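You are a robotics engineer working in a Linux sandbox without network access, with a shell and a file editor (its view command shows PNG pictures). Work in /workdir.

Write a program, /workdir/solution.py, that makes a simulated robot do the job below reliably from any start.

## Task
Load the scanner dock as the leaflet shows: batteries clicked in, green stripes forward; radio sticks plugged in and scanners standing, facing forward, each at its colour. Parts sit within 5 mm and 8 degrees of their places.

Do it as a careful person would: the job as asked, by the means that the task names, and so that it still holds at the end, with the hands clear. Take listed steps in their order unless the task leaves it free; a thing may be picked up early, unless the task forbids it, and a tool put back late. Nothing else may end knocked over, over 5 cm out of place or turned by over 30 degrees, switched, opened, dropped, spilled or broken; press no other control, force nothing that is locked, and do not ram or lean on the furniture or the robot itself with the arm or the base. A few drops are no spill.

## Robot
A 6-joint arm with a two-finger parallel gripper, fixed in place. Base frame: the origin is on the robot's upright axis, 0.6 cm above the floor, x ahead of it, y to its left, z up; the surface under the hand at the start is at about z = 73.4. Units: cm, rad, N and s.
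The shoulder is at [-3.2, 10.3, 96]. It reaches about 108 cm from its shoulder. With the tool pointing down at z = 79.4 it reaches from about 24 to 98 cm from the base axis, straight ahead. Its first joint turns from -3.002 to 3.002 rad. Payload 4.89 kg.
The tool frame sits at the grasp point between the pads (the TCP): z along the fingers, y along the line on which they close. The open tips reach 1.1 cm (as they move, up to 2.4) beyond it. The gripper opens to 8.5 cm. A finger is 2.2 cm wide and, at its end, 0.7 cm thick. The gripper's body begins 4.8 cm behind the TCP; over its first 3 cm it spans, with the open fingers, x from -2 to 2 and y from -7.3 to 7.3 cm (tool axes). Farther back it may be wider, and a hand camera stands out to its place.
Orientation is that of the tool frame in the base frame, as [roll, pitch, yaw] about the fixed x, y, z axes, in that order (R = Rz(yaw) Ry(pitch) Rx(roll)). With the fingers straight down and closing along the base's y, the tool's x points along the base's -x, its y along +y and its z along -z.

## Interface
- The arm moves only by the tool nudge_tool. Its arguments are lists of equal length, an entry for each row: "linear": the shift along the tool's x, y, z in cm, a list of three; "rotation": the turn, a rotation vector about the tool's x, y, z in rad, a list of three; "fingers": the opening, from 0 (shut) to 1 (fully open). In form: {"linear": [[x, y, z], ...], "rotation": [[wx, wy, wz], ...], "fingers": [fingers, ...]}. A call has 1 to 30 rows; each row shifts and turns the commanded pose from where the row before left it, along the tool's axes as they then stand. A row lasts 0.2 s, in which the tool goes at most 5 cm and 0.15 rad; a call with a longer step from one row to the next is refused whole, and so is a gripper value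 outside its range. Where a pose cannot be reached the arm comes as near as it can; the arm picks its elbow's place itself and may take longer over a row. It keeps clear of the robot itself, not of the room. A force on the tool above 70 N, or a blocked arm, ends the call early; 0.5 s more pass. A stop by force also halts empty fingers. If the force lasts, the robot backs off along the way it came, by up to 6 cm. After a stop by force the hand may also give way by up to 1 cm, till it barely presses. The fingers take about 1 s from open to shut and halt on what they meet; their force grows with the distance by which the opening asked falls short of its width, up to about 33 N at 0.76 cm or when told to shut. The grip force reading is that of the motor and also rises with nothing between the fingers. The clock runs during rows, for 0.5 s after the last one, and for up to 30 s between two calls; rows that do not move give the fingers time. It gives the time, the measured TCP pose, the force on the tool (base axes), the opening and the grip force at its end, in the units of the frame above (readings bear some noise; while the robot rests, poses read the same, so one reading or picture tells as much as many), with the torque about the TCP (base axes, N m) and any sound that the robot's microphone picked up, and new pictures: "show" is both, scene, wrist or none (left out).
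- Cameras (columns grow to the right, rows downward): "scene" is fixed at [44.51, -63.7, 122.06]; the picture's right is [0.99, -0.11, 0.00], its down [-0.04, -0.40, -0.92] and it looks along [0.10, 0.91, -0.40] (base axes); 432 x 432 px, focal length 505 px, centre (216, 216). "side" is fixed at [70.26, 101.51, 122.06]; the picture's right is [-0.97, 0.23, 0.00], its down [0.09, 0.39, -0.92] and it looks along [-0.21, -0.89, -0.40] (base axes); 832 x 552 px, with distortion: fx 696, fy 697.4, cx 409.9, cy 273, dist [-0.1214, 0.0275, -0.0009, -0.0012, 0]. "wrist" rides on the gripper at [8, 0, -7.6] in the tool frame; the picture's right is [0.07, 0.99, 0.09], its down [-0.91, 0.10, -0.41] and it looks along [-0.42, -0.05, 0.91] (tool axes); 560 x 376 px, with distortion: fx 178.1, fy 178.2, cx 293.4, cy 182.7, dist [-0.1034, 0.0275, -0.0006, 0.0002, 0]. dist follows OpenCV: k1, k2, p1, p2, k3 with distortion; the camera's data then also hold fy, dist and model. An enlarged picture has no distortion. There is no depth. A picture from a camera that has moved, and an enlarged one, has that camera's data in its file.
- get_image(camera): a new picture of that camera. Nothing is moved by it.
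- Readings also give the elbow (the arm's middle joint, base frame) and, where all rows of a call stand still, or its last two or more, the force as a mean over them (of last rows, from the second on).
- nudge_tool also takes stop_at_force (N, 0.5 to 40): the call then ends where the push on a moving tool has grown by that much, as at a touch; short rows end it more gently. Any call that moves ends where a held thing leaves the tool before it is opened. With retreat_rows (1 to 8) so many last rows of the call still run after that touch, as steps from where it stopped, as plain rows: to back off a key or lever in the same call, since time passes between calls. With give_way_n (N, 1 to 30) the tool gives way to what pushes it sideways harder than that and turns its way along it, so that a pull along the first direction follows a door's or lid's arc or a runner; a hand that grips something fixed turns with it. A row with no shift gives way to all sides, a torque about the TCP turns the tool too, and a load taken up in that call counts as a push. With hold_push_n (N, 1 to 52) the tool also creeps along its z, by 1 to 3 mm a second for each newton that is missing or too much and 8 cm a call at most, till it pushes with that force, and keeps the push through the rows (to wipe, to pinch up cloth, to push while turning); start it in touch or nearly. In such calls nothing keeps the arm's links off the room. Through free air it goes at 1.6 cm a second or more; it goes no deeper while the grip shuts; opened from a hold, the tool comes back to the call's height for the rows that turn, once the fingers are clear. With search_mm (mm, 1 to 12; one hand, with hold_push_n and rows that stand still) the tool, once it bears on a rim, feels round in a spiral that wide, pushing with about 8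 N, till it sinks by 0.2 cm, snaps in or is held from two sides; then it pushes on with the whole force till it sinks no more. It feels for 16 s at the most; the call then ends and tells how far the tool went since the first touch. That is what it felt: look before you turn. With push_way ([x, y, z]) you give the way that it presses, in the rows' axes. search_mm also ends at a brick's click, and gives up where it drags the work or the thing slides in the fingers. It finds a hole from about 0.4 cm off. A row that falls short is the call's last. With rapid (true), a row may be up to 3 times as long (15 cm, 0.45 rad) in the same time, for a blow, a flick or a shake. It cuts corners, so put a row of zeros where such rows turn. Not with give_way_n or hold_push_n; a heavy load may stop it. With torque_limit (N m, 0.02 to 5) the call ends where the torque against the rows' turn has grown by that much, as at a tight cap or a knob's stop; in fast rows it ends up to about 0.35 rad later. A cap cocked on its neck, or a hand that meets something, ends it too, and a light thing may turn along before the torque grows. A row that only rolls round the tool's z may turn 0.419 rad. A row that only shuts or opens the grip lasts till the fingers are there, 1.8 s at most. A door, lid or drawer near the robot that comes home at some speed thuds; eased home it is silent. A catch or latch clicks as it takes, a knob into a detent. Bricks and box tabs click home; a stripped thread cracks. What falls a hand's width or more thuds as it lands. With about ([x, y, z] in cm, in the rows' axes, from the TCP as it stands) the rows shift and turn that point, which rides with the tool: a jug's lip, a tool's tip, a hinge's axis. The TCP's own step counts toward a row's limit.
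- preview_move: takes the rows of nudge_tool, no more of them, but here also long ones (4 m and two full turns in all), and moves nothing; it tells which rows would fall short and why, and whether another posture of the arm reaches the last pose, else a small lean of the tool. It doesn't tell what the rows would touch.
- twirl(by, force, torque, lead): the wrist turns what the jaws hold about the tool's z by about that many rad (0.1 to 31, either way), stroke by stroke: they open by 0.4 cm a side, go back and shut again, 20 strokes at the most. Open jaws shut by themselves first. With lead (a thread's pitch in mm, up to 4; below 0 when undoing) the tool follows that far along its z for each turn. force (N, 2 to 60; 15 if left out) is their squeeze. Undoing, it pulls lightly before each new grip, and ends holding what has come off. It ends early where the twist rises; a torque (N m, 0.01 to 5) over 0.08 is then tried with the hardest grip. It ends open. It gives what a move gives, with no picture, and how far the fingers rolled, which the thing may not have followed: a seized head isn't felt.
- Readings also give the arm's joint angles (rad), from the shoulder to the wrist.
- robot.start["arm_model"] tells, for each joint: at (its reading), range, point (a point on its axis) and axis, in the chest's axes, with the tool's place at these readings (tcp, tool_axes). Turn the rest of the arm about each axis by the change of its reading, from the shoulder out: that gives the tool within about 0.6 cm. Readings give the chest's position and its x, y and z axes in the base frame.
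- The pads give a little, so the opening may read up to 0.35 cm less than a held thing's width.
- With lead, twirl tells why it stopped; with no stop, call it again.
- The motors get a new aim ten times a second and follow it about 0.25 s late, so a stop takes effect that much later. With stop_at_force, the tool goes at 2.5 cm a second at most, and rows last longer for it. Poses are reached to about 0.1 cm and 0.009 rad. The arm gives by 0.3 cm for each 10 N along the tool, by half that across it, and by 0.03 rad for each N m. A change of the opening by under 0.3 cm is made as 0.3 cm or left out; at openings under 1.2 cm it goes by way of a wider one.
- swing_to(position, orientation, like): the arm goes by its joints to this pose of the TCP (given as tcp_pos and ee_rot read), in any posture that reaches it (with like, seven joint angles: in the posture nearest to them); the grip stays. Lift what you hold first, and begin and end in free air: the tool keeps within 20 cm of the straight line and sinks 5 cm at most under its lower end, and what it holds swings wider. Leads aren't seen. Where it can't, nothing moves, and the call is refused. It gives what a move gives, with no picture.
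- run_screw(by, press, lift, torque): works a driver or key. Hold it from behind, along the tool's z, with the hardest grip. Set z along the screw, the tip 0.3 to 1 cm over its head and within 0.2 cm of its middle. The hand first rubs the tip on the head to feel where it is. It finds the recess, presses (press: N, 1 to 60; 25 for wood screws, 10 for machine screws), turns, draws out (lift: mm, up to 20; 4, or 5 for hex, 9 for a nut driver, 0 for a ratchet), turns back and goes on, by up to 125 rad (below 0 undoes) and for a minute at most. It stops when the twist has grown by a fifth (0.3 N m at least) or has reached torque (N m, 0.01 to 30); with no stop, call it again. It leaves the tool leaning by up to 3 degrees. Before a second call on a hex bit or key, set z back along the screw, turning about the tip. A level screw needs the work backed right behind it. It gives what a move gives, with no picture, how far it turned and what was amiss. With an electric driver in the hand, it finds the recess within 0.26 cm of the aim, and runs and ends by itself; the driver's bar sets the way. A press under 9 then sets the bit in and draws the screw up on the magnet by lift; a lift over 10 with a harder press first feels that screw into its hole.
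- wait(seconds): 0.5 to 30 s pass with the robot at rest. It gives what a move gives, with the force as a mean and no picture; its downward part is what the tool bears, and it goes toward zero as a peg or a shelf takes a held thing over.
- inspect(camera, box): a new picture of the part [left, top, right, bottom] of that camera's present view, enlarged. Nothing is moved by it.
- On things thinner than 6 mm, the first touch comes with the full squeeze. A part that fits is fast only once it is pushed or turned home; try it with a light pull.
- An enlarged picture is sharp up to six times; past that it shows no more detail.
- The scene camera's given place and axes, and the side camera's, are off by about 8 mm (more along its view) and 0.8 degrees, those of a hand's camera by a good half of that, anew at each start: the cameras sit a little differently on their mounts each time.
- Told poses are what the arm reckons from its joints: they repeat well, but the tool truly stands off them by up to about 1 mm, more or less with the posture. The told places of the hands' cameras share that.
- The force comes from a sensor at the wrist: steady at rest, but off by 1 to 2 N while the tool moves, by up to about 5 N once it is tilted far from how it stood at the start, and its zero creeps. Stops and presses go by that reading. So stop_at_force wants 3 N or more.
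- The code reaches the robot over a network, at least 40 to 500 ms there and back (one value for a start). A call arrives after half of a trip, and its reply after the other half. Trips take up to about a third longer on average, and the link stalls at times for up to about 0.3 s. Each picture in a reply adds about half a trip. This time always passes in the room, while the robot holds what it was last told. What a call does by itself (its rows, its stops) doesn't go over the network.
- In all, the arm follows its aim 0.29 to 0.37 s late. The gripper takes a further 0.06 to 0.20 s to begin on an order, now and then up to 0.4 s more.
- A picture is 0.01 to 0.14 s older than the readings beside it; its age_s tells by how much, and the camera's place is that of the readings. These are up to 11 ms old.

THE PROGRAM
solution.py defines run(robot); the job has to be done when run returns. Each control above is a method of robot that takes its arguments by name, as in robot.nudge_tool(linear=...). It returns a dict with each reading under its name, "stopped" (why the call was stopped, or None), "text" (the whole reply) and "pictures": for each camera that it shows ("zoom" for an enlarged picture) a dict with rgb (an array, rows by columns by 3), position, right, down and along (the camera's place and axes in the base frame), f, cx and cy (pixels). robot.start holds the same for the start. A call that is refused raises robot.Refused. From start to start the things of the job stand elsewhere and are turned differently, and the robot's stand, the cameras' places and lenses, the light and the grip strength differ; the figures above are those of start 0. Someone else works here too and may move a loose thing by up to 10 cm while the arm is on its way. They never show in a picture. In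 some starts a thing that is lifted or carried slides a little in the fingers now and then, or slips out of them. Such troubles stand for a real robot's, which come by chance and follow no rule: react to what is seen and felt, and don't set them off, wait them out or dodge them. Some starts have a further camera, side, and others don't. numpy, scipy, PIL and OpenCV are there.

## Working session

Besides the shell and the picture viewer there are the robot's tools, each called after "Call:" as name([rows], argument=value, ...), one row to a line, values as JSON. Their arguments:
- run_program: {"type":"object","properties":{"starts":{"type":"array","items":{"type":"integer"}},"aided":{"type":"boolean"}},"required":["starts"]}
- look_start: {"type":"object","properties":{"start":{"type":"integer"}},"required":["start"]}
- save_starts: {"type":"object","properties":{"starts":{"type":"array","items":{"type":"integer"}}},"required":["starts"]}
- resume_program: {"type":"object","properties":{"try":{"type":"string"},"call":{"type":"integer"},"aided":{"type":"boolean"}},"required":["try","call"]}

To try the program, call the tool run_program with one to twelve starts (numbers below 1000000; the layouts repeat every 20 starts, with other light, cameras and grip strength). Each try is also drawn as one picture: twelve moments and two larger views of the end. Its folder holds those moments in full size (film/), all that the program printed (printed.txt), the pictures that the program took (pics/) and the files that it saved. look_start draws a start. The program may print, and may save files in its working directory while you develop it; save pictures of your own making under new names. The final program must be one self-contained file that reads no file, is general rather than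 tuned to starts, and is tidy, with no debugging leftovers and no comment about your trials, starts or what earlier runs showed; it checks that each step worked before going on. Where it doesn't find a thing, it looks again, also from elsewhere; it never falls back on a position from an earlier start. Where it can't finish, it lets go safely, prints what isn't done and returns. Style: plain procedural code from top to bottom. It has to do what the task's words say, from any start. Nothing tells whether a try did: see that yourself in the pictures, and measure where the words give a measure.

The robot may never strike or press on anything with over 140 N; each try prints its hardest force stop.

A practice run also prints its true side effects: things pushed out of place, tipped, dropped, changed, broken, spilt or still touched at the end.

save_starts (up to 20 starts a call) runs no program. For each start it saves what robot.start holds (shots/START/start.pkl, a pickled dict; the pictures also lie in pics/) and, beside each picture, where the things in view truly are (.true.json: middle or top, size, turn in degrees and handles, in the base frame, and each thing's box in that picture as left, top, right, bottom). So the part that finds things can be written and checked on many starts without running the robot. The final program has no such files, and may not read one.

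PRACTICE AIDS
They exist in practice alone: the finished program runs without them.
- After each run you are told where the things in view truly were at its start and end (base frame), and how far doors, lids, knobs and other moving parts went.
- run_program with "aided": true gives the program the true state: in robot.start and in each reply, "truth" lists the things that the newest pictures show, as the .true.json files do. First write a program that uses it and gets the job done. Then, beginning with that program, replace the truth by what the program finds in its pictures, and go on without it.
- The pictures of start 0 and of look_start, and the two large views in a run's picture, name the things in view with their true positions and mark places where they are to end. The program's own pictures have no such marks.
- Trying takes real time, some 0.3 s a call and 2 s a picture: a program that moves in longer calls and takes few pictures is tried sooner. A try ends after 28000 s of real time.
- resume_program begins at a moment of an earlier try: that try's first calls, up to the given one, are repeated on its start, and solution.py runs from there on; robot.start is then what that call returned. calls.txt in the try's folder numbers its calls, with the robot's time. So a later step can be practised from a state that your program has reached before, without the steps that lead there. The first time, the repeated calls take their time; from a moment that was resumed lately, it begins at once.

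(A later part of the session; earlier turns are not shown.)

```bash
cd /workdir; python3 -c "
import pickle,json
for s in range(20):
    d=pickle.load(open(f'shots/{s}/start.pkl','rb'))
    seen={}
    for c in ['scene','wrist','side']:
        try: t=json.load(open(f'shots/{s}/pics/000_{c}.true.json'))
        except: continue
        for o in t['things']:
            seen[o['name']]=o
    import numpy as np
    from scipy.spatial.transform import Rotation as R
    Rt=R.from_euler('xyz',d['ee_rot']).as_matrix()
    w=d['pictures']['wrist']
    print(s,d['tcp_pos'],'f',w['f'],'cam',np.round(Rt.T@(w['position']-d['tcp_pos']),1),np.round(Rt.T@w['along'],2),np.round(Rt.T@w['right'],2),w.get('dist'))
    print('    ',[(k[:9],v['centre'],v.get('yaw')) for k,v in seen.items() if k in('scanner dock','blue stocktake scanner','yellow stocktake scanner','blue radio stick')], [k for k in seen if 'scanner' not in k and 'radio' not in k and 'batt' not in k])
    print('    ',d['joint angles'],d['chest position'],d['pictures']['scene']['rgb'].shape,d['pictures']['scene']['f'])
"
python3 -c "
from PIL import Image
for c,n,sz in [('scene',5,(400,400)),('wrist',4,(500,336))]:
    W=Image.new('RGB',(sz[0]*n,sz[1]*(20//n)))
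    for s in range(20):
        W.paste(Image.open(f'/workdir/shots/{s}/pics/000_{c}.png').resize(sz),(sz[0]*(s%n),sz[1]*(s//n)))
    W.save(f'/workdir/pics/all_{c}.png')
"
```

```text
0 [37.38, 45.95, 104.2] f 178.1 cam [ 8.   0.  -7.5] [-0.42 -0.05  0.91] [0.08 0.99 0.09] [-0.1034  0.0275 -0.0006  0.0002  0.    ]
     [('scanner d', [66.6, 19.4, 76.7], 99.0), ('yellow st', [63.1, 44.9, 81.9], -94.0), ('blue stoc', [63.9, 54.5, 81.9], -94.0), ('blue radi', [57.6, -8.4, 76.4], 94.0)] []
     [0.728, 0.141, 0.0, 1.679, 1.82, 1.571, 0.728] [-0.01, -0.0, 96.02] (432, 432, 3) 505.2
1 [33.32, -54.55, 103.93] f 154.1 cam [ 8.2  0.7 -7.8] [-0.47  0.05  0.88] [ 0.    1.   -0.05] [-0.0661  0.0167  0.0008 -0.0007  0.    ]
     [('scanner d', [59.7, -32.8, 77.1], 143.0), ('yellow st', [85.7, -13.1, 82.3], -126.0), ('blue stoc', [80.0, -20.8, 82.3], -126.0), ('blue radi', [42.4, -49.9, 76.8], 20.0)] []
     [-1.328, 0.271, 0.0, 1.529, 1.798, 1.571, -1.328] [-0.0, 0.0, 96.01] (432, 432, 3) 510.1
2 [22.69, -50.06, 107.53] f 151.2 cam [ 8.6 -0.1 -8.1] [-0.35  0.03  0.94] [0.1  0.99 0.01] [-0.0481  0.0031  0.0002  0.0015  0.    ]
     [('scanner d', [71.4, -26.6, 77.4], -124.0), ('yellow st', [88.4, 0.3, 82.6], -119.0), ('blue stoc', [83.7, -8.1, 82.6], -119.0), ('blue radi', [47.0, -51.2, 77.1], -116.0)] ['duster']
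     [-1.506, 0.056, 0.0, 1.686, 1.744, 1.571, -1.506] [0.0, 0.02, 95.99] (432, 432, 3) 593.5
3 [55.42, -15.13, 103.29] f 157.7 cam [ 7.7  0.4 -7.6] [-0.36 -0.07  0.93] [-0.03  1.    0.06] [-0.0658  0.0165 -0.0003 -0.0017  0.    ]
     [('scanner d', [69.3, 12.9, 77.7], -78.0), ('yellow st', [72.3, 38.6, 82.9], -97.0), ('blue stoc', [73.5, 48.1, 82.9], -97.0), ('blue radi', [65.8, -14.7, 77.4], 97.0)] []
     [-0.559, 0.054, 0.0, 1.799, 1.854, 1.571, -0.559] [0.02, -0.01, 96.01] (432, 432, 3) 518.9
4 [63.24, 2.85, 107.24] f 180.7 cam [ 8.1  0.1 -7.9] [-0.4  -0.02  0.92] [0.03 1.   0.04] [-0.0533  0.0039 -0.0008  0.0025  0.    ]
     [('scanner d', [70.2, -30.0, 78.1], -140.0), ('yellow st', [89.4, -11.3, 83.4], -92.0), ('blue stoc', [89.8, -1.7, 83.4], -92.0), ('blue radi', [43.4, -52.8, 77.9], 43.0)] []
     [-0.187, 0.166, 0.0, 1.571, 1.737, 1.571, -0.187] [-0.0, -0.01, 96.0] (432, 432, 3) 504.6
5 [50.07, -7.3, 106.57] f 142.8 cam [ 8.   0.5 -7.7] [-0.39 -0.01  0.92] [0.05 1.   0.03] [-0.0545  0.0065 -0.0001  0.      0.    ]
     [('scanner d', [60.1, 35.7, 77.1], -97.0), ('yellow st', [60.1, 68.8, 82.4], -89.0), ('blue stoc', [60.3, 59.2, 82.4], -89.0), ('blue radi', [58.6, 10.8, 76.9], 95.0)] ['duster']
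     [-0.469, -0.14, 0.0, 1.899, 1.759, 1.571, -0.471] [0.01, 0.01, 95.99] (432, 432, 3) 593.5
6 [44.36, -45.46, 109.42] f 179.2 cam [ 7.5 -0.  -7.7] [-0.36 -0.03  0.93] [-0.08  1.   -0.  ] [-0.047   0.0013 -0.0004 -0.001   0.    ]
     [('scanner d', [65.0, -35.5, 76.6], 34.0), ('yellow st', [84.2, -21.2, 81.8], -114.0), ('blue stoc', [88.1, -12.4, 81.8], -114.0), ('blue radi', [41.8, -55.2, 76.3], 49.0)] []
     [-1.098, 0.213, 0.0, 1.459, 1.672, 1.571, -1.098] [0.0, -0.02, 96.0] (432, 432, 3) 443.6
7 [53.09, -23.79, 109.3] f 224.3 cam [ 7.7 -0.3 -7.6] [-0.44 -0.    0.9 ] [0.07 1.   0.03] [-0.0436 -0.0041 -0.0005 -0.001   0.    ]
     [('scanner d', [59.3, -35.8, 77.9], -141.0), ('yellow st', [90.3, -13.8, 83.1], -157.0), ('blue stoc', [81.4, -17.5, 83.1], -157.0), ('blue radi', [30.4, -55.6, 77.6], -141.0)] []
     [-0.724, 0.051, 0.0, 1.648, 1.698, 1.571, -0.724] [-0.0, -0.0, 96.01] (432, 432, 3) 498.5
8 [58.38, -20.51, 105.77] f 154.4 cam [ 8.3 -0.4 -7.9] [-0.4   0.04  0.92] [ 0.04  1.   -0.03] [-0.0712  0.0159  0.0011 -0.0006  0.    ]
     [('scanner d', [72.7, -33.3, 76.4], -126.0), ('yellow st', [93.1, -1.9, 81.6], -129.0), ('blue stoc', [87.1, -9.4, 81.6], -129.0), ('blue radi', [48.0, -54.8, 76.1], -147.0)] []
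     [-0.613, 0.148, 0.0, 1.63, 1.778, 1.571, -0.613] [-0.01, -0.01, 96.0] (432, 432, 3) 593.5
9 [59.54, -11.37, 104.83] f 176.3 cam [ 7.8  0.4 -8.1] [-0.42  0.01  0.91] [ 0.    1.   -0.01] [-0.0734  0.0111  0.0002 -0.0006  0.    ]
     [('scanner d', [76.1, -34.5, 76.5], -125.0), ('yellow st', [100.5, -6.7, 81.8], -145.0), ('blue stoc', [92.6, -12.3, 81.8], -145.0), ('blue radi', [53.6, -51.1, 76.3], -121.0)] []
     [-0.456, 0.117, 0.0, 1.689, 1.806, 1.571, -0.456] [0.0, 0.01, 95.98] (432, 432, 3) 495.8
10 [35.41, 47.84, 107.06] f 174.6 cam [ 8.2  0.1 -7.7] [-0.42  0.05  0.91] [ 0.01  1.   -0.06] [-0.0896  0.0247 -0.0002 -0.0004  0.    ]
     [('scanner d', [62.7, 30.3, 76.8], -107.0), ('yellow st', [63.4, 69.3, 82.0], -95.0), ('blue stoc', [62.6, 59.7, 82.0], -95.0), ('blue radi', [57.2, -4.0, 76.5], 105.0)] []
     [0.778, 0.14, 0.0, 1.606, 1.745, 1.571, 0.778] [-0.03, -0.0, 95.99] (432, 432, 3) 494.3
11 [35.02, -47.73, 111.43] f 244.1 cam [ 8.3  0.1 -7.8] [-0.43 -0.07  0.9 ] [-0.12  0.99  0.01] [-0.0588 -0.0032  0.0006 -0.0007  0.    ]
     [('scanner d', [65.2, -43.6, 76.7], -123.0), ('yellow st', [88.9, -21.0, 82.0], -138.0), ('blue stoc', [81.7, -27.3, 82.0], -138.0), ('blue radi', [40.0, -58.6, 76.5], 54.0)] []
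     [-1.267, 0.122, 0.0, 1.513, 1.634, 1.571, -1.267] [-0.01, -0.0, 95.99] (432, 432, 3) 539.3
12 [58.07, 6.73, 100.74] f 196.1 cam [ 7.7 -0.6 -7.9] [-0.45 -0.03  0.89] [0.04 1.   0.06] [-0.0463  0.     -0.0018 -0.0017  0.    ]
     [('scanner d', [66.9, 11.9, 76.3], -91.0), ('yellow st', [64.3, 48.2, 81.6], -113.0), ('blue stoc', [60.6, 39.3, 81.6], -113.0), ('blue radi', [57.7, -12.8, 76.1], -87.0)] []
     [-0.129, 0.093, 0.0, 1.826, 1.916, 1.571, -0.131] [0.02, -0.0, 96.01] (432, 432, 3) 436.5
13 [44.13, -22.68, 102.46] f 175.0 cam [ 8.3 -0.4 -7.9] [-0.38 -0.06  0.92] [-0.1   1.    0.02] [-0.0578  0.022   0.0006 -0.0002  0.    ]
     [('scanner d', [69.4, -19.3, 77.5], -134.0), ('yellow st', [88.6, 8.4, 82.7], -114.0), ('blue stoc', [84.7, -0.4, 82.7], -114.0), ('blue radi', [49.3, -38.9, 77.2], 48.0)] []
     [-0.843, -0.12, 0.0, 1.99, 1.868, 1.571, -0.845] [0.01, -0.01, 96.02] (432, 432, 3) 502.9
14 [53.92, 15.24, 104.04] f 163.0 cam [ 7.8  0.2 -8.2] [-0.41  0.01  0.91] [-0.03  1.   -0.02] [-0.0336  0.0165  0.001  -0.0013  0.    ]
     [('scanner d', [78.1, -26.8, 78.2], -122.0), ('yellow st', [94.9, -10.4, 83.5], -124.0), ('blue stoc', [100.3, -2.4, 83.5], -125.0), ('blue radi', [57.4, -47.9, 78.0], 43.0)] []
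     [0.037, 0.014, 0.0, 1.82, 1.834, 1.567, 0.037] [-0.01, -0.01, 96.0] (432, 432, 3) 436.8
15 [45.87, -31.07, 104.86] f 155.0 cam [ 8.5 -0.5 -8.1] [-0.38 -0.05  0.92] [-0.11  0.99  0.01] [-0.033   0.0127  0.0012  0.0012  0.    ]
     [('scanner d', [77.1, -25.7, 76.7], 76.0), ('yellow st', [100.6, -1.8, 82.0], -118.0), ('blue stoc', [96.1, -10.3, 82.0], -119.0), ('blue radi', [55.6, -49.9, 76.5], 38.0)] []
     [-0.93, 0.016, 0.0, 1.798, 1.815, 1.571, -0.93] [0.0, -0.0, 95.99] (432, 432, 3) 458.8
16 [27.93, 45.04, 103.92] f 146.4 cam [ 8.2 -0.4 -7.7] [-0.37 -0.01  0.93] [0.06 1.   0.03] [-0.0682  0.0127  0.0014  0.0006  0.    ]
     [('scanner d', [64.5, 23.8, 76.6], -127.0), ('yellow st', [67.2, 47.0, 81.8], -94.0), ('blue stoc', [67.8, 56.6, 81.8], -94.0), ('blue radi', [66.8, -5.8, 76.3], 98.0)] []
     [0.846, 0.01, 0.0, 1.827, 1.84, 1.571, 0.846] [0.0, 0.01, 96.01] (432, 432, 3) 593.5
17 [50.83, -32.92, 104.12] f 177.5 cam [ 7.7 -0.3 -7.8] [-0.49  0.02  0.87] [-0.08  0.99 -0.07] [-0.0989  0.0146  0.0001  0.0003  0.    ]
     [('scanner d', [66.5, -44.3, 77.0], -134.0), ('yellow st', [90.2, -15.3, 82.2], -134.0), ('blue stoc', [83.4, -22.2, 82.2], -134.0), ('blue radi', [39.5, -60.3, 76.7], -153.0)] []
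     [-0.878, 0.141, 0.0, 1.681, 1.822, 1.571, -0.876] [-0.01, 0.0, 96.0] (432, 432, 3) 532.8
18 [55.95, -11.97, 109.54] f 150.5 cam [ 7.9  0.7 -8.1] [-0.38  0.05  0.92] [-0.06  1.   -0.08] [-0.0542  0.0042 -0.0015  0.0005  0.    ]
     [('scanner d', [65.5, 30.2, 77.4], -88.0), ('yellow st', [65.4, 67.4, 82.6], -91.0), ('blue stoc', [65.3, 57.8, 82.6], -91.0), ('blue radi', [59.5, -3.6, 77.1], 85.0)] []
     [-0.499, 0.016, 0.0, 1.676, 1.691, 1.571, -0.499] [0.02, 0.02, 96.01] (432, 432, 3) 555.5
19 [33.27, -31.22, 110.51] f 174.2 cam [ 8.   0.4 -8.1] [-0.45 -0.02  0.89] [-0.01  1.    0.01] [-0.0551  0.0209 -0.0005  0.      0.    ]
     [('scanner d', [69.3, -25.6, 76.7], -45.0), ('yellow st', [94.2, -9.2, 81.9], -164.0), ('blue stoc', [85.0, -11.9, 81.9], -164.0), ('blue radi', [40.9, -54.0, 76.4], 51.0)] []
     [-1.182, -0.234, 0.0, 1.873, 1.639, 1.571, -1.183] [0.0, 0.0, 96.0] (432, 432, 3) 547.8
```

View /workdir/pics/all_scene.png

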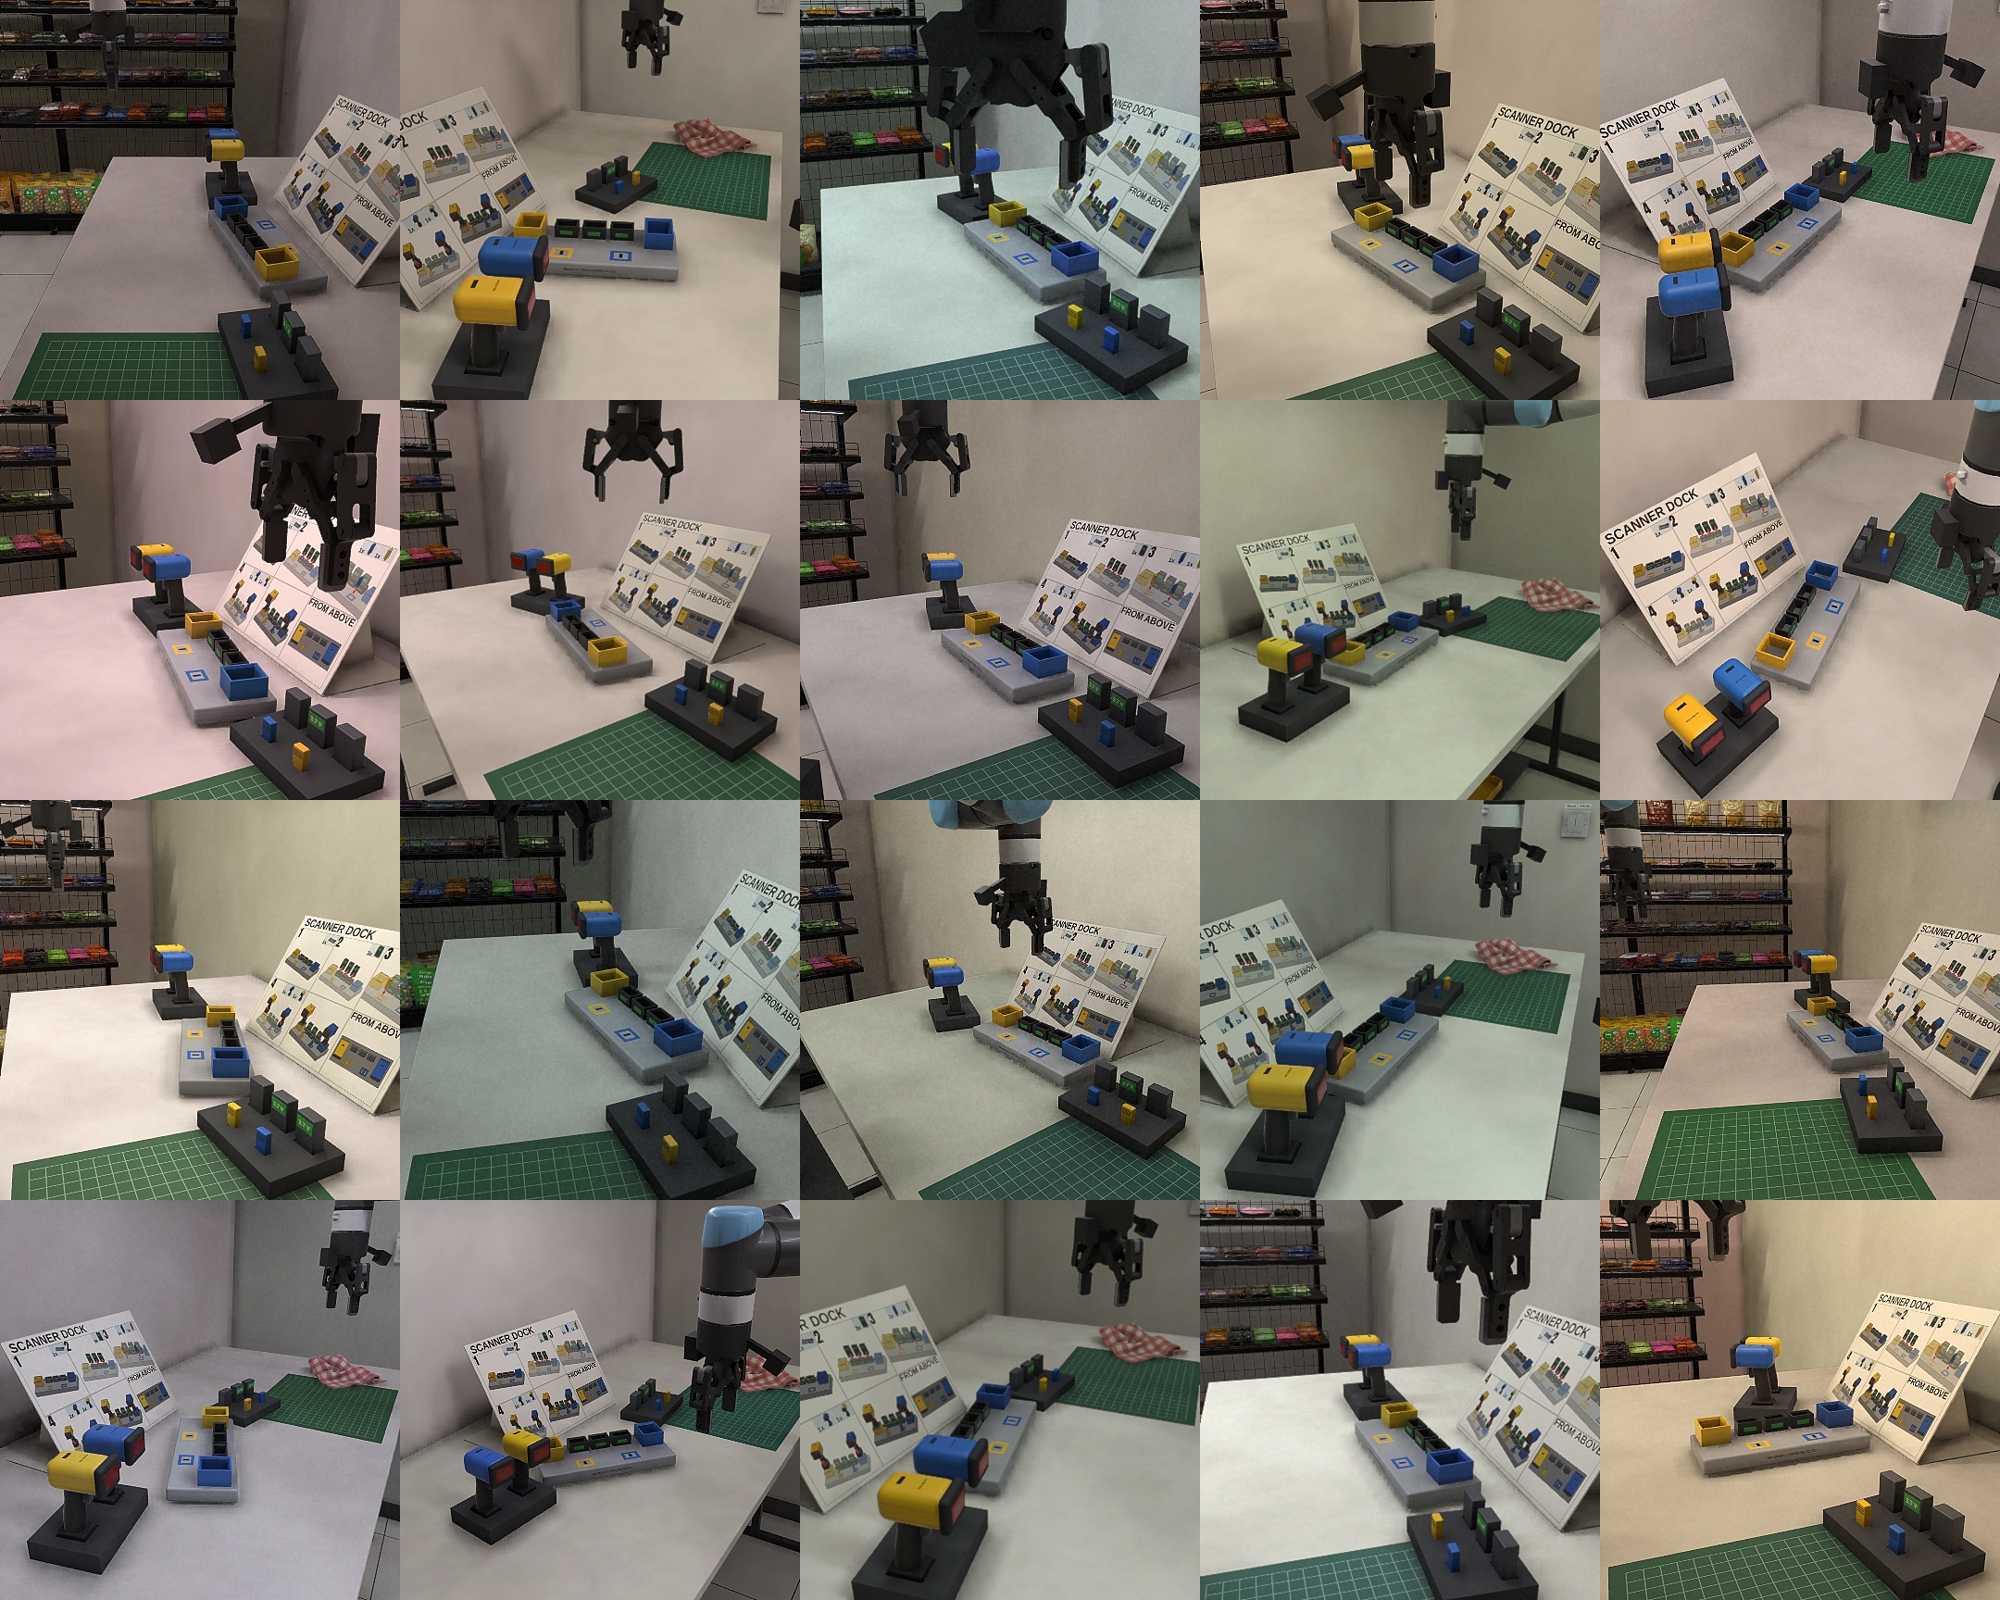

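View /workdir/pics/all_wrist.png

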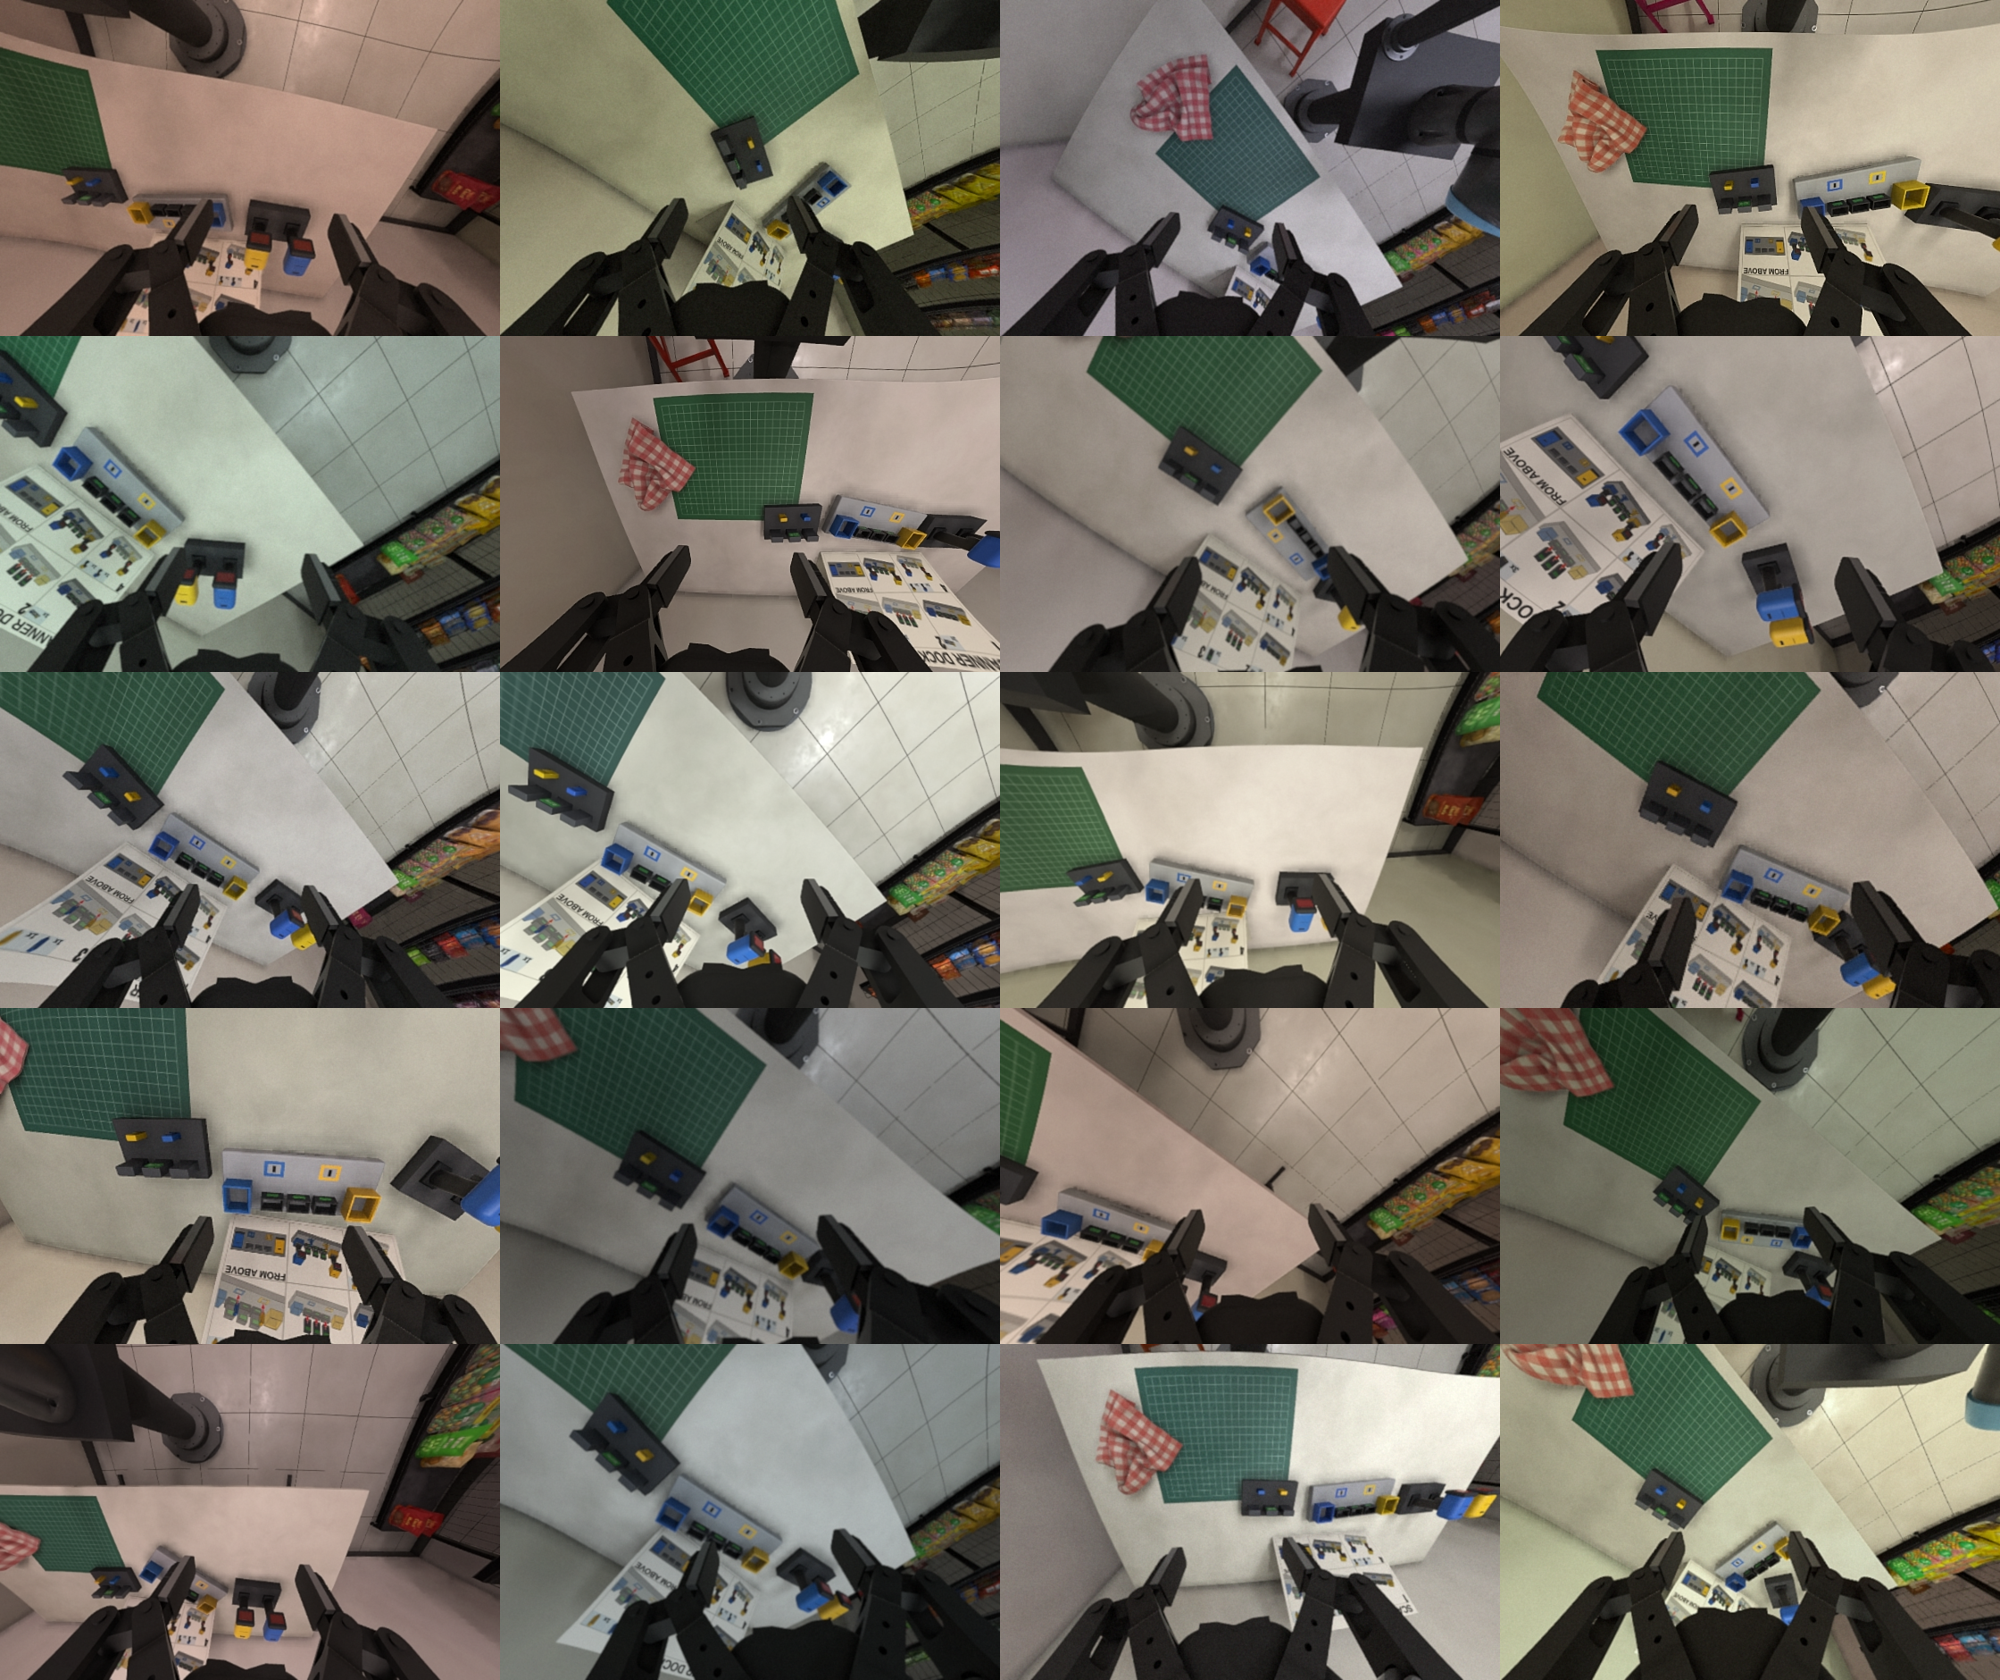

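```bash
cd /workdir; cat > solution.py <<'EOF'
import numpy as np, pickle
from scipy.spatial.transform import Rotation as Rot

def pose(r):
    return np.array(r['tcp_pos'],float), Rot.from_euler('xyz', r['ee_rot']).as_matrix()

def down(yaw, tilt=0.0):
    x=np.array([np.cos(yaw),np.sin(yaw),0]); z=np.array([0,0,-1.]); y=np.cross(z,x)
    return np.stack([x,y,z],1)@Rot.from_rotvec([0,tilt,0]).as_matrix()

def go(robot,r,p,R,f=1.0,show='none'):
    for it in range(3):
        p0,R0=pose(r)
        rv=Rot.from_matrix(R0.T@R).as_rotvec(); d=p-p0
        if it and np.linalg.norm(d)<0.3: break
        n=int(max(1,np.ceil(np.linalg.norm(d)/4),np.ceil(np.linalg.norm(rv)/0.13)))
        lin=[];Rc=R0
        for i in range(n):
            lin.append((Rc.T@d/n).tolist()); Rc=Rc@Rot.from_rotvec(rv/n).as_matrix()
        r=robot.nudge_tool(linear=lin,rotation=[(rv/n).tolist()]*n,fingers=[f]*n)
        print('go',np.round(p,2),r['tcp_pos'],r['stopped'])
    return r

def run(robot):
    r=robot.start
    log=[]
    T={}
    for t in r['truth']['things'] if isinstance(r['truth'],dict) else r['truth']:
        T.setdefault(t['name'],[]).append(t)
    print(r['truth'])
    def snap(tag,boxes=()):
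        a=robot.get_image(camera='wrist'); log.append((tag,a))
        for b in boxes:
            a=robot.inspect(camera='wrist',box=b); log.append((tag+'z',a))
            z=a['pictures']['zoom']; print(tag,{k:(v if k!='rgb' else v.shape) for k,v in z.items()}, a.get('t'))
        return a
    a=robot.inspect(camera='scene',box=[280,100,432,320]); log.append(('leaf',a)); print(a['text'])
    dock=np.array(T['scanner dock'][0]['centre']); dy=np.radians(T['scanner dock'][0]['yaw'])
    fwd=np.array([np.sin(dy),-np.cos(dy),0])
    yaw=np.arctan2(fwd[1],fwd[0])
    r=go(robot,r,dock+fwd*10+[0,0,26],down(yaw,-0.55))
    a=snap('leaflet',[[180,60,420,300]]); print(a['text'])
    r=go(robot,r,dock+fwd*2+[0,0,16],down(yaw))
    snap('dock',[[130,30,430,230],[230,80,330,180]])
    bt=np.mean([t['centre'] for t in T['scanner battery']],0)
    r=go(robot,r,bt+[-3,0,16],down(np.pi))
    r=go(robot,r,bt+[-3,0,9],down(np.pi))
    snap('tray',[[180,30,380,230]])
    r=go(robot,r,bt+[-6,0,22],down(np.pi))
    sc=np.array(T['yellow stocktake scanner'][0]['centre'])
    r=go(robot,r,sc+[-10,4,17],down(np.pi))
    snap('scan',[[180,80,380,280]])
    r=go(robot,r,sc+[0,4,15],down(np.pi))
    snap('scan2',[[160,30,400,270]])
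    print(r['text'])
    pickle.dump(log,open('log.pkl','wb'))
EOF
```

```text
(no output)
```

Call:
run_program(starts=[3], aided=true)

```text
start 3: the program ran to its end; ended at 27 s after 19 calls; force stops 0; side effects: none; picture: runs/002_start3/film.png
truly, at the start (base frame, cm): scanner dock middle [69.3, 12.9, 77.7], turned -78.0 degrees; yellow stocktake scanner middle [72.3, 38.6, 82.9], turned -97.0 degrees; blue stocktake scanner middle [73.5, 48.1, 82.9], turned -97.0 degrees; scanner battery middle [71.5, -12.1, 78.3], turned 101.0 degrees; scanner battery middle [72.2, -17.4, 78.3], turned -83.0 degrees; scanner battery middle [72.9, -22.8, 78.3], turned 97.0 degrees; yellow radio stick middle [66.7, -21.7, 77.4], turned 97.0 degrees; blue radio stick middle [65.8, -14.7, 77.4], turned 97.0 degrees; battery holder middle [69.2, -17.8, 75.7], turned -83.0 degrees
truly, at the end (base frame, cm): scanner dock middle [69.3, 12.9, 77.7], turned -78.0 degrees; yellow stocktake scanner middle [72.3, 38.6, 82.9], turned -97.0 degrees; blue stocktake scanner middle [73.5, 48.1, 82.9], turned -97.0 degrees; scanner battery middle [71.5, -12.1, 78.3], turned 101.0 degrees; scanner battery middle [72.2, -17.4, 78.3], turned -83.0 degrees; scanner battery middle [72.9, -22.8, 78.3], turned 97.0 degrees; yellow radio stick middle [66.7, -21.7, 77.4], turned 97.0 degrees; blue radio stick middle [65.8, -14.7, 77.4], turned 97.0 degrees; scanner holder middle [74.9, 43.1, 76.1], turned -97.0 degrees
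: -83.0, 'tilt': 0, 'foot_top_z': [74.4, 77.0]}]
1.96 times; it has an f, cx and cy of its own
go [ 59.52  10.82 103.7 ] [59.43, 10.87, 103.69] None
leaflet {'position': array([ 49.03,   9.06, 106.17]), 'right': array([-0.1528,  0.9874, -0.041 ]), 'down': array([0.5934, 0.1249, 0.7952]), 'along': array([ 0.7902,  0.0971, -0.605 ]), 'f': 229.6, 'cx': 237.3, 'cy': 191.3, 'age_s': 0.043, 'rgb': (375, 560, 3)} None
1.46 times; it has an f, cx and cy of its own
go [67.34 12.48 93.7 ] [67.39, 12.52, 93.76] None
dock {'position': array([ 59.72,  11.37, 101.34]), 'right': array([-0.1799,  0.9818, -0.0616]), 'down': array([0.9121, 0.1899, 0.3633]), 'along': array([ 0.3684,  0.0092, -0.9297]), 'f': 275.1, 'cx': 266.7, 'cy': 286.2, 'age_s': 0.04, 'rgb': (375, 560, 3)} None
dock {'position': array([ 59.72,  11.37, 101.34]), 'right': array([-0.1799,  0.9818, -0.0616]), 'down': array([0.9121, 0.1899, 0.3633]), 'along': array([ 0.3684,  0.0092, -0.9297]), 'f': 570.3, 'cx': 256.4, 'cy': 383.9, 'age_s': 0.04, 'rgb': (375, 560, 3)} None
go [ 69.2  -17.43  94.3 ] [69.25, -17.46, 94.23] None
go [ 69.2  -17.43  87.3 ] [69.28, -17.44, 87.21] None
tray {'position': array([ 61.54, -17.04,  94.83]), 'right': array([ 0.0194,  0.9977, -0.0654]), 'down': array([0.9314, 0.0057, 0.3639]), 'along': array([ 0.3634, -0.068 , -0.9292]), 'f': 278.3, 'cx': 267.2, 'cy': 288.0, 'age_s': 0.028, 'rgb': (375, 560, 3)} None
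go [ 66.2  -17.43 100.3 ] [66.18, -17.41, 100.35] None
go [62.3 42.6 99.9] [62.28, 42.58, 99.99] None
scan {'position': array([ 54.59,  43.01, 107.61]), 'right': array([ 0.0284,  0.9979, -0.059 ]), 'down': array([ 0.9331, -0.0054,  0.3595]), 'along': array([ 0.3583, -0.0653, -0.9313]), 'f': 280.6, 'cx': 267.3, 'cy': 192.2, 'age_s': 0.041, 'rgb': (375, 560, 3)} None
go [72.3 42.6 97.9] [72.32, 42.64, 97.92] None
scan2 {'position': array([ 64.6 ,  43.06, 105.55]), 'right': array([ 0.0284,  0.9979, -0.0592]), 'down': array([ 0.9332, -0.0052,  0.3593]), 'along': array([ 0.3582, -0.0655, -0.9313]), 'f': 230.8, 'cx': 269.1, 'cy': 239.4, 'age_s': 0.036, 'rgb': (375, 560, 3)} None
t: 24.9
tcp_pos: [72.32, 42.64, 97.92]
ee_rot: [3.138, -0.003, 3.14]
ft_force: [-0.6, -0.3, 0.6]
wrist_torque: [0.04, -0.08, 0.0]
width: 8.53
grip_force: 0.0
joint angles: [0.4, 0.745, 0.0, 0.955, 1.698, 1.566, 0.4]
elbow: [32.31, 11.82, 127.2]
joints allow a turn about the tool's z of: [2.618, -3.316]
chest position: [0.03, -0.01, 96.01]
chest axes: [[1.0, -0.0001, 0.0], [0.0001, 1.0, 0.0], [0.0, 0.0, 1.0]]
```

```bash
cd /workdir/runs/002_start3; ls . pics; cat calls.txt | cut -c1-200; head -c 2500 printed.txt
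cat > /workdir/mont.py <<'EOF'
import sys
from PIL import Image
def mont(files,out,n=3,sz=None):
    ims=[f if isinstance(f,Image.Image) else Image.open(f) for f in files]
    if sz: ims=[i.resize(sz,Image.LANCZOS) for i in ims]
    w=max(i.width for i in ims);h=max(i.height for i in ims)
    W=Image.new('RGB',(w*n,h*((len(ims)+n-1)//n)))
    for k,i in enumerate(ims): W.paste(i,(w*(k%n),h*(k//n)))
    W.save(out)
if __name__=='__main__':
    mont(sys.argv[3:],sys.argv[1],int(sys.argv[2]))
EOF
python3 /workdir/mont.py /workdir/pics/m1.png 3 pics/*zoom*.png
```

```text
.:
calls.txt
film
film.png
log.pkl
pics
printed.txt
solution.py

pics:
000_scene.json
000_scene.png
000_side.json
000_side.png
000_wrist.json
000_wrist.png
001_zoom.json
001_zoom.png
003_wrist.json
003_wrist.png
004_zoom.json
004_zoom.png
007_wrist.json
007_wrist.png
008_zoom.json
008_zoom.png
009_zoom.json
009_zoom.png
013_wrist.json
013_wrist.png
014_zoom.json
014_zoom.png
018_wrist.json
018_wrist.png
019_zoom.json
019_zoom.png
022_wrist.json
022_wrist.png
023_zoom.json
023_zoom.png
1 0.3 s inspect
2 3.1 s nudge_tool
3 3.7 s get_image
4 4.4 s inspect
5 6.9 s nudge_tool
6 7.4 s get_image
7 8.2 s inspect
8 9.0 s inspect
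9 12.0 s nudge_tool
10 13.6 s nudge_tool
11 14.2 s get_image
12 14.9 s inspect
13 17.2 s nudge_tool
14 21.6 s nudge_tool
15 22.1 s get_image
16 22.8 s inspect
17 24.9 s nudge_tool
18 25.4 s get_image
19 26.1 s inspect
[{'name': 'scanner dock', 'centre': [69.3, 12.9, 77.7], 'size': [32.0, 13.2, 6.6], 'yaw': -78.0, 'tilt': 0, 'foot_top_z': [74.4, 81.0]}, {'name': 'yellow stocktake scanner', 'centre': [72.3, 38.6, 82.9], 'size': [5.6, 9.3, 15.9], 'yaw': -97.0, 'tilt': 0, 'foot_top_z': [75.0, 90.9]}, {'name': 'blue stocktake scanner', 'centre': [73.5, 48.1, 82.9], 'size': [5.6, 9.3, 15.9], 'yaw': -97.0, 'tilt': 0, 'foot_top_z': [75.0, 90.9]}, {'name': 'scanner battery', 'centre': [71.5, -12.1, 78.3], 'size': [3.6, 2.0, 6.6], 'yaw': 101.0, 'tilt': 0, 'foot_top_z': [75.0, 81.6]}, {'name': 'scanner battery', 'centre': [72.2, -17.4, 78.3], 'size': [3.6, 2.0, 6.6], 'yaw': -83.0, 'tilt': 0, 'foot_top_z': [75.0, 81.6]}, {'name': 'scanner battery', 'centre': [72.9, -22.8, 78.3], 'size': [3.6, 2.0, 6.6], 'yaw': 97.0, 'tilt': 0, 'foot_top_z': [75.0, 81.6]}, {'name': 'yellow radio stick', 'centre': [66.7, -21.7, 77.4], 'size': [2.0, 1.1, 4.9], 'yaw': 97.0, 'tilt': 0, 'foot_top_z': [75.0, 79.9]}, {'name': 'blue radio stick', 'centre': [65.8, -14.7, 77.4], 'size': [2.0, 1.1, 4.9], 'yaw': 97.0, 'tilt': 0, 'foot_top_z': [75.0, 79.9]}, {'name': 'battery holder', 'centre': [69.2, -17.8, 75.7], 'size': [18.0, 12.0, 2.6], 'yaw': -83.0, 'tilt': 0, 'foot_top_z': [74.4, 77.0]}]
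1.96 times; it has an f, cx and cy of its own
go [ 59.52  10.82 103.7 ] [59.43, 10.87, 103.69] None
leaflet {'position': array([ 49.03,   9.06, 106.17]), 'right': array([-0.1528,  0.9874, -0.041 ]), 'down': array([0.5934, 0.1249, 0.7952]), 'along': array([ 0.7902,  0.0971, -0.605 ]), 'f': 229.6, 'cx': 237.3, 'cy': 191.3, 'age_s': 0.043, 'rgb': (375, 560, 3)} None
1.46 times; it has an f, cx and cy of its own
go [67.34 12.48 93.7 ] [67.39, 12.52, 93.76] None
dock {'position': array([ 59.72,  11.37, 101.34]), 'right': array([-0.1799,  0.9818, -0.0616]), 'down': array([0.9121, 0.1899, 0.3633]), 'along': array([ 0.3684,  0.0092, -0.9297]), 'f': 275.1, 'cx': 266.7, 'cy': 286.2, 'age_s': 0.04, 'rgb': (375, 560, 3)} None
dock {'position': array([ 59.72,  11.37, 101.34]), 'right': array([-0.1799,  0.9818, -0.0616]), 'down': array([0.9121, 0.1899, 0.3633]), 'along': array([ 0.3684,  0.0092, -0.9297]), 'f': 570.3, 'cx': 256.4, 'cy': 383.9, 'age_s': 0.04, 'rgb': (375, 560, 3)} None
go [ 69.2  -17.43  94.3 ] [69.25, -17.46, 94.23] None
go [ 69.2  -17.43  87.3 ] [69.28, -17.44, 87.21] None
tray {'position': array([ 61.54, -17.04,  94.83]), 'right': array([ 0.0194,  0.9977, -0.0654]), 'down': array([0.9314, 0.0057, 0.3639]), 'along': a
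```

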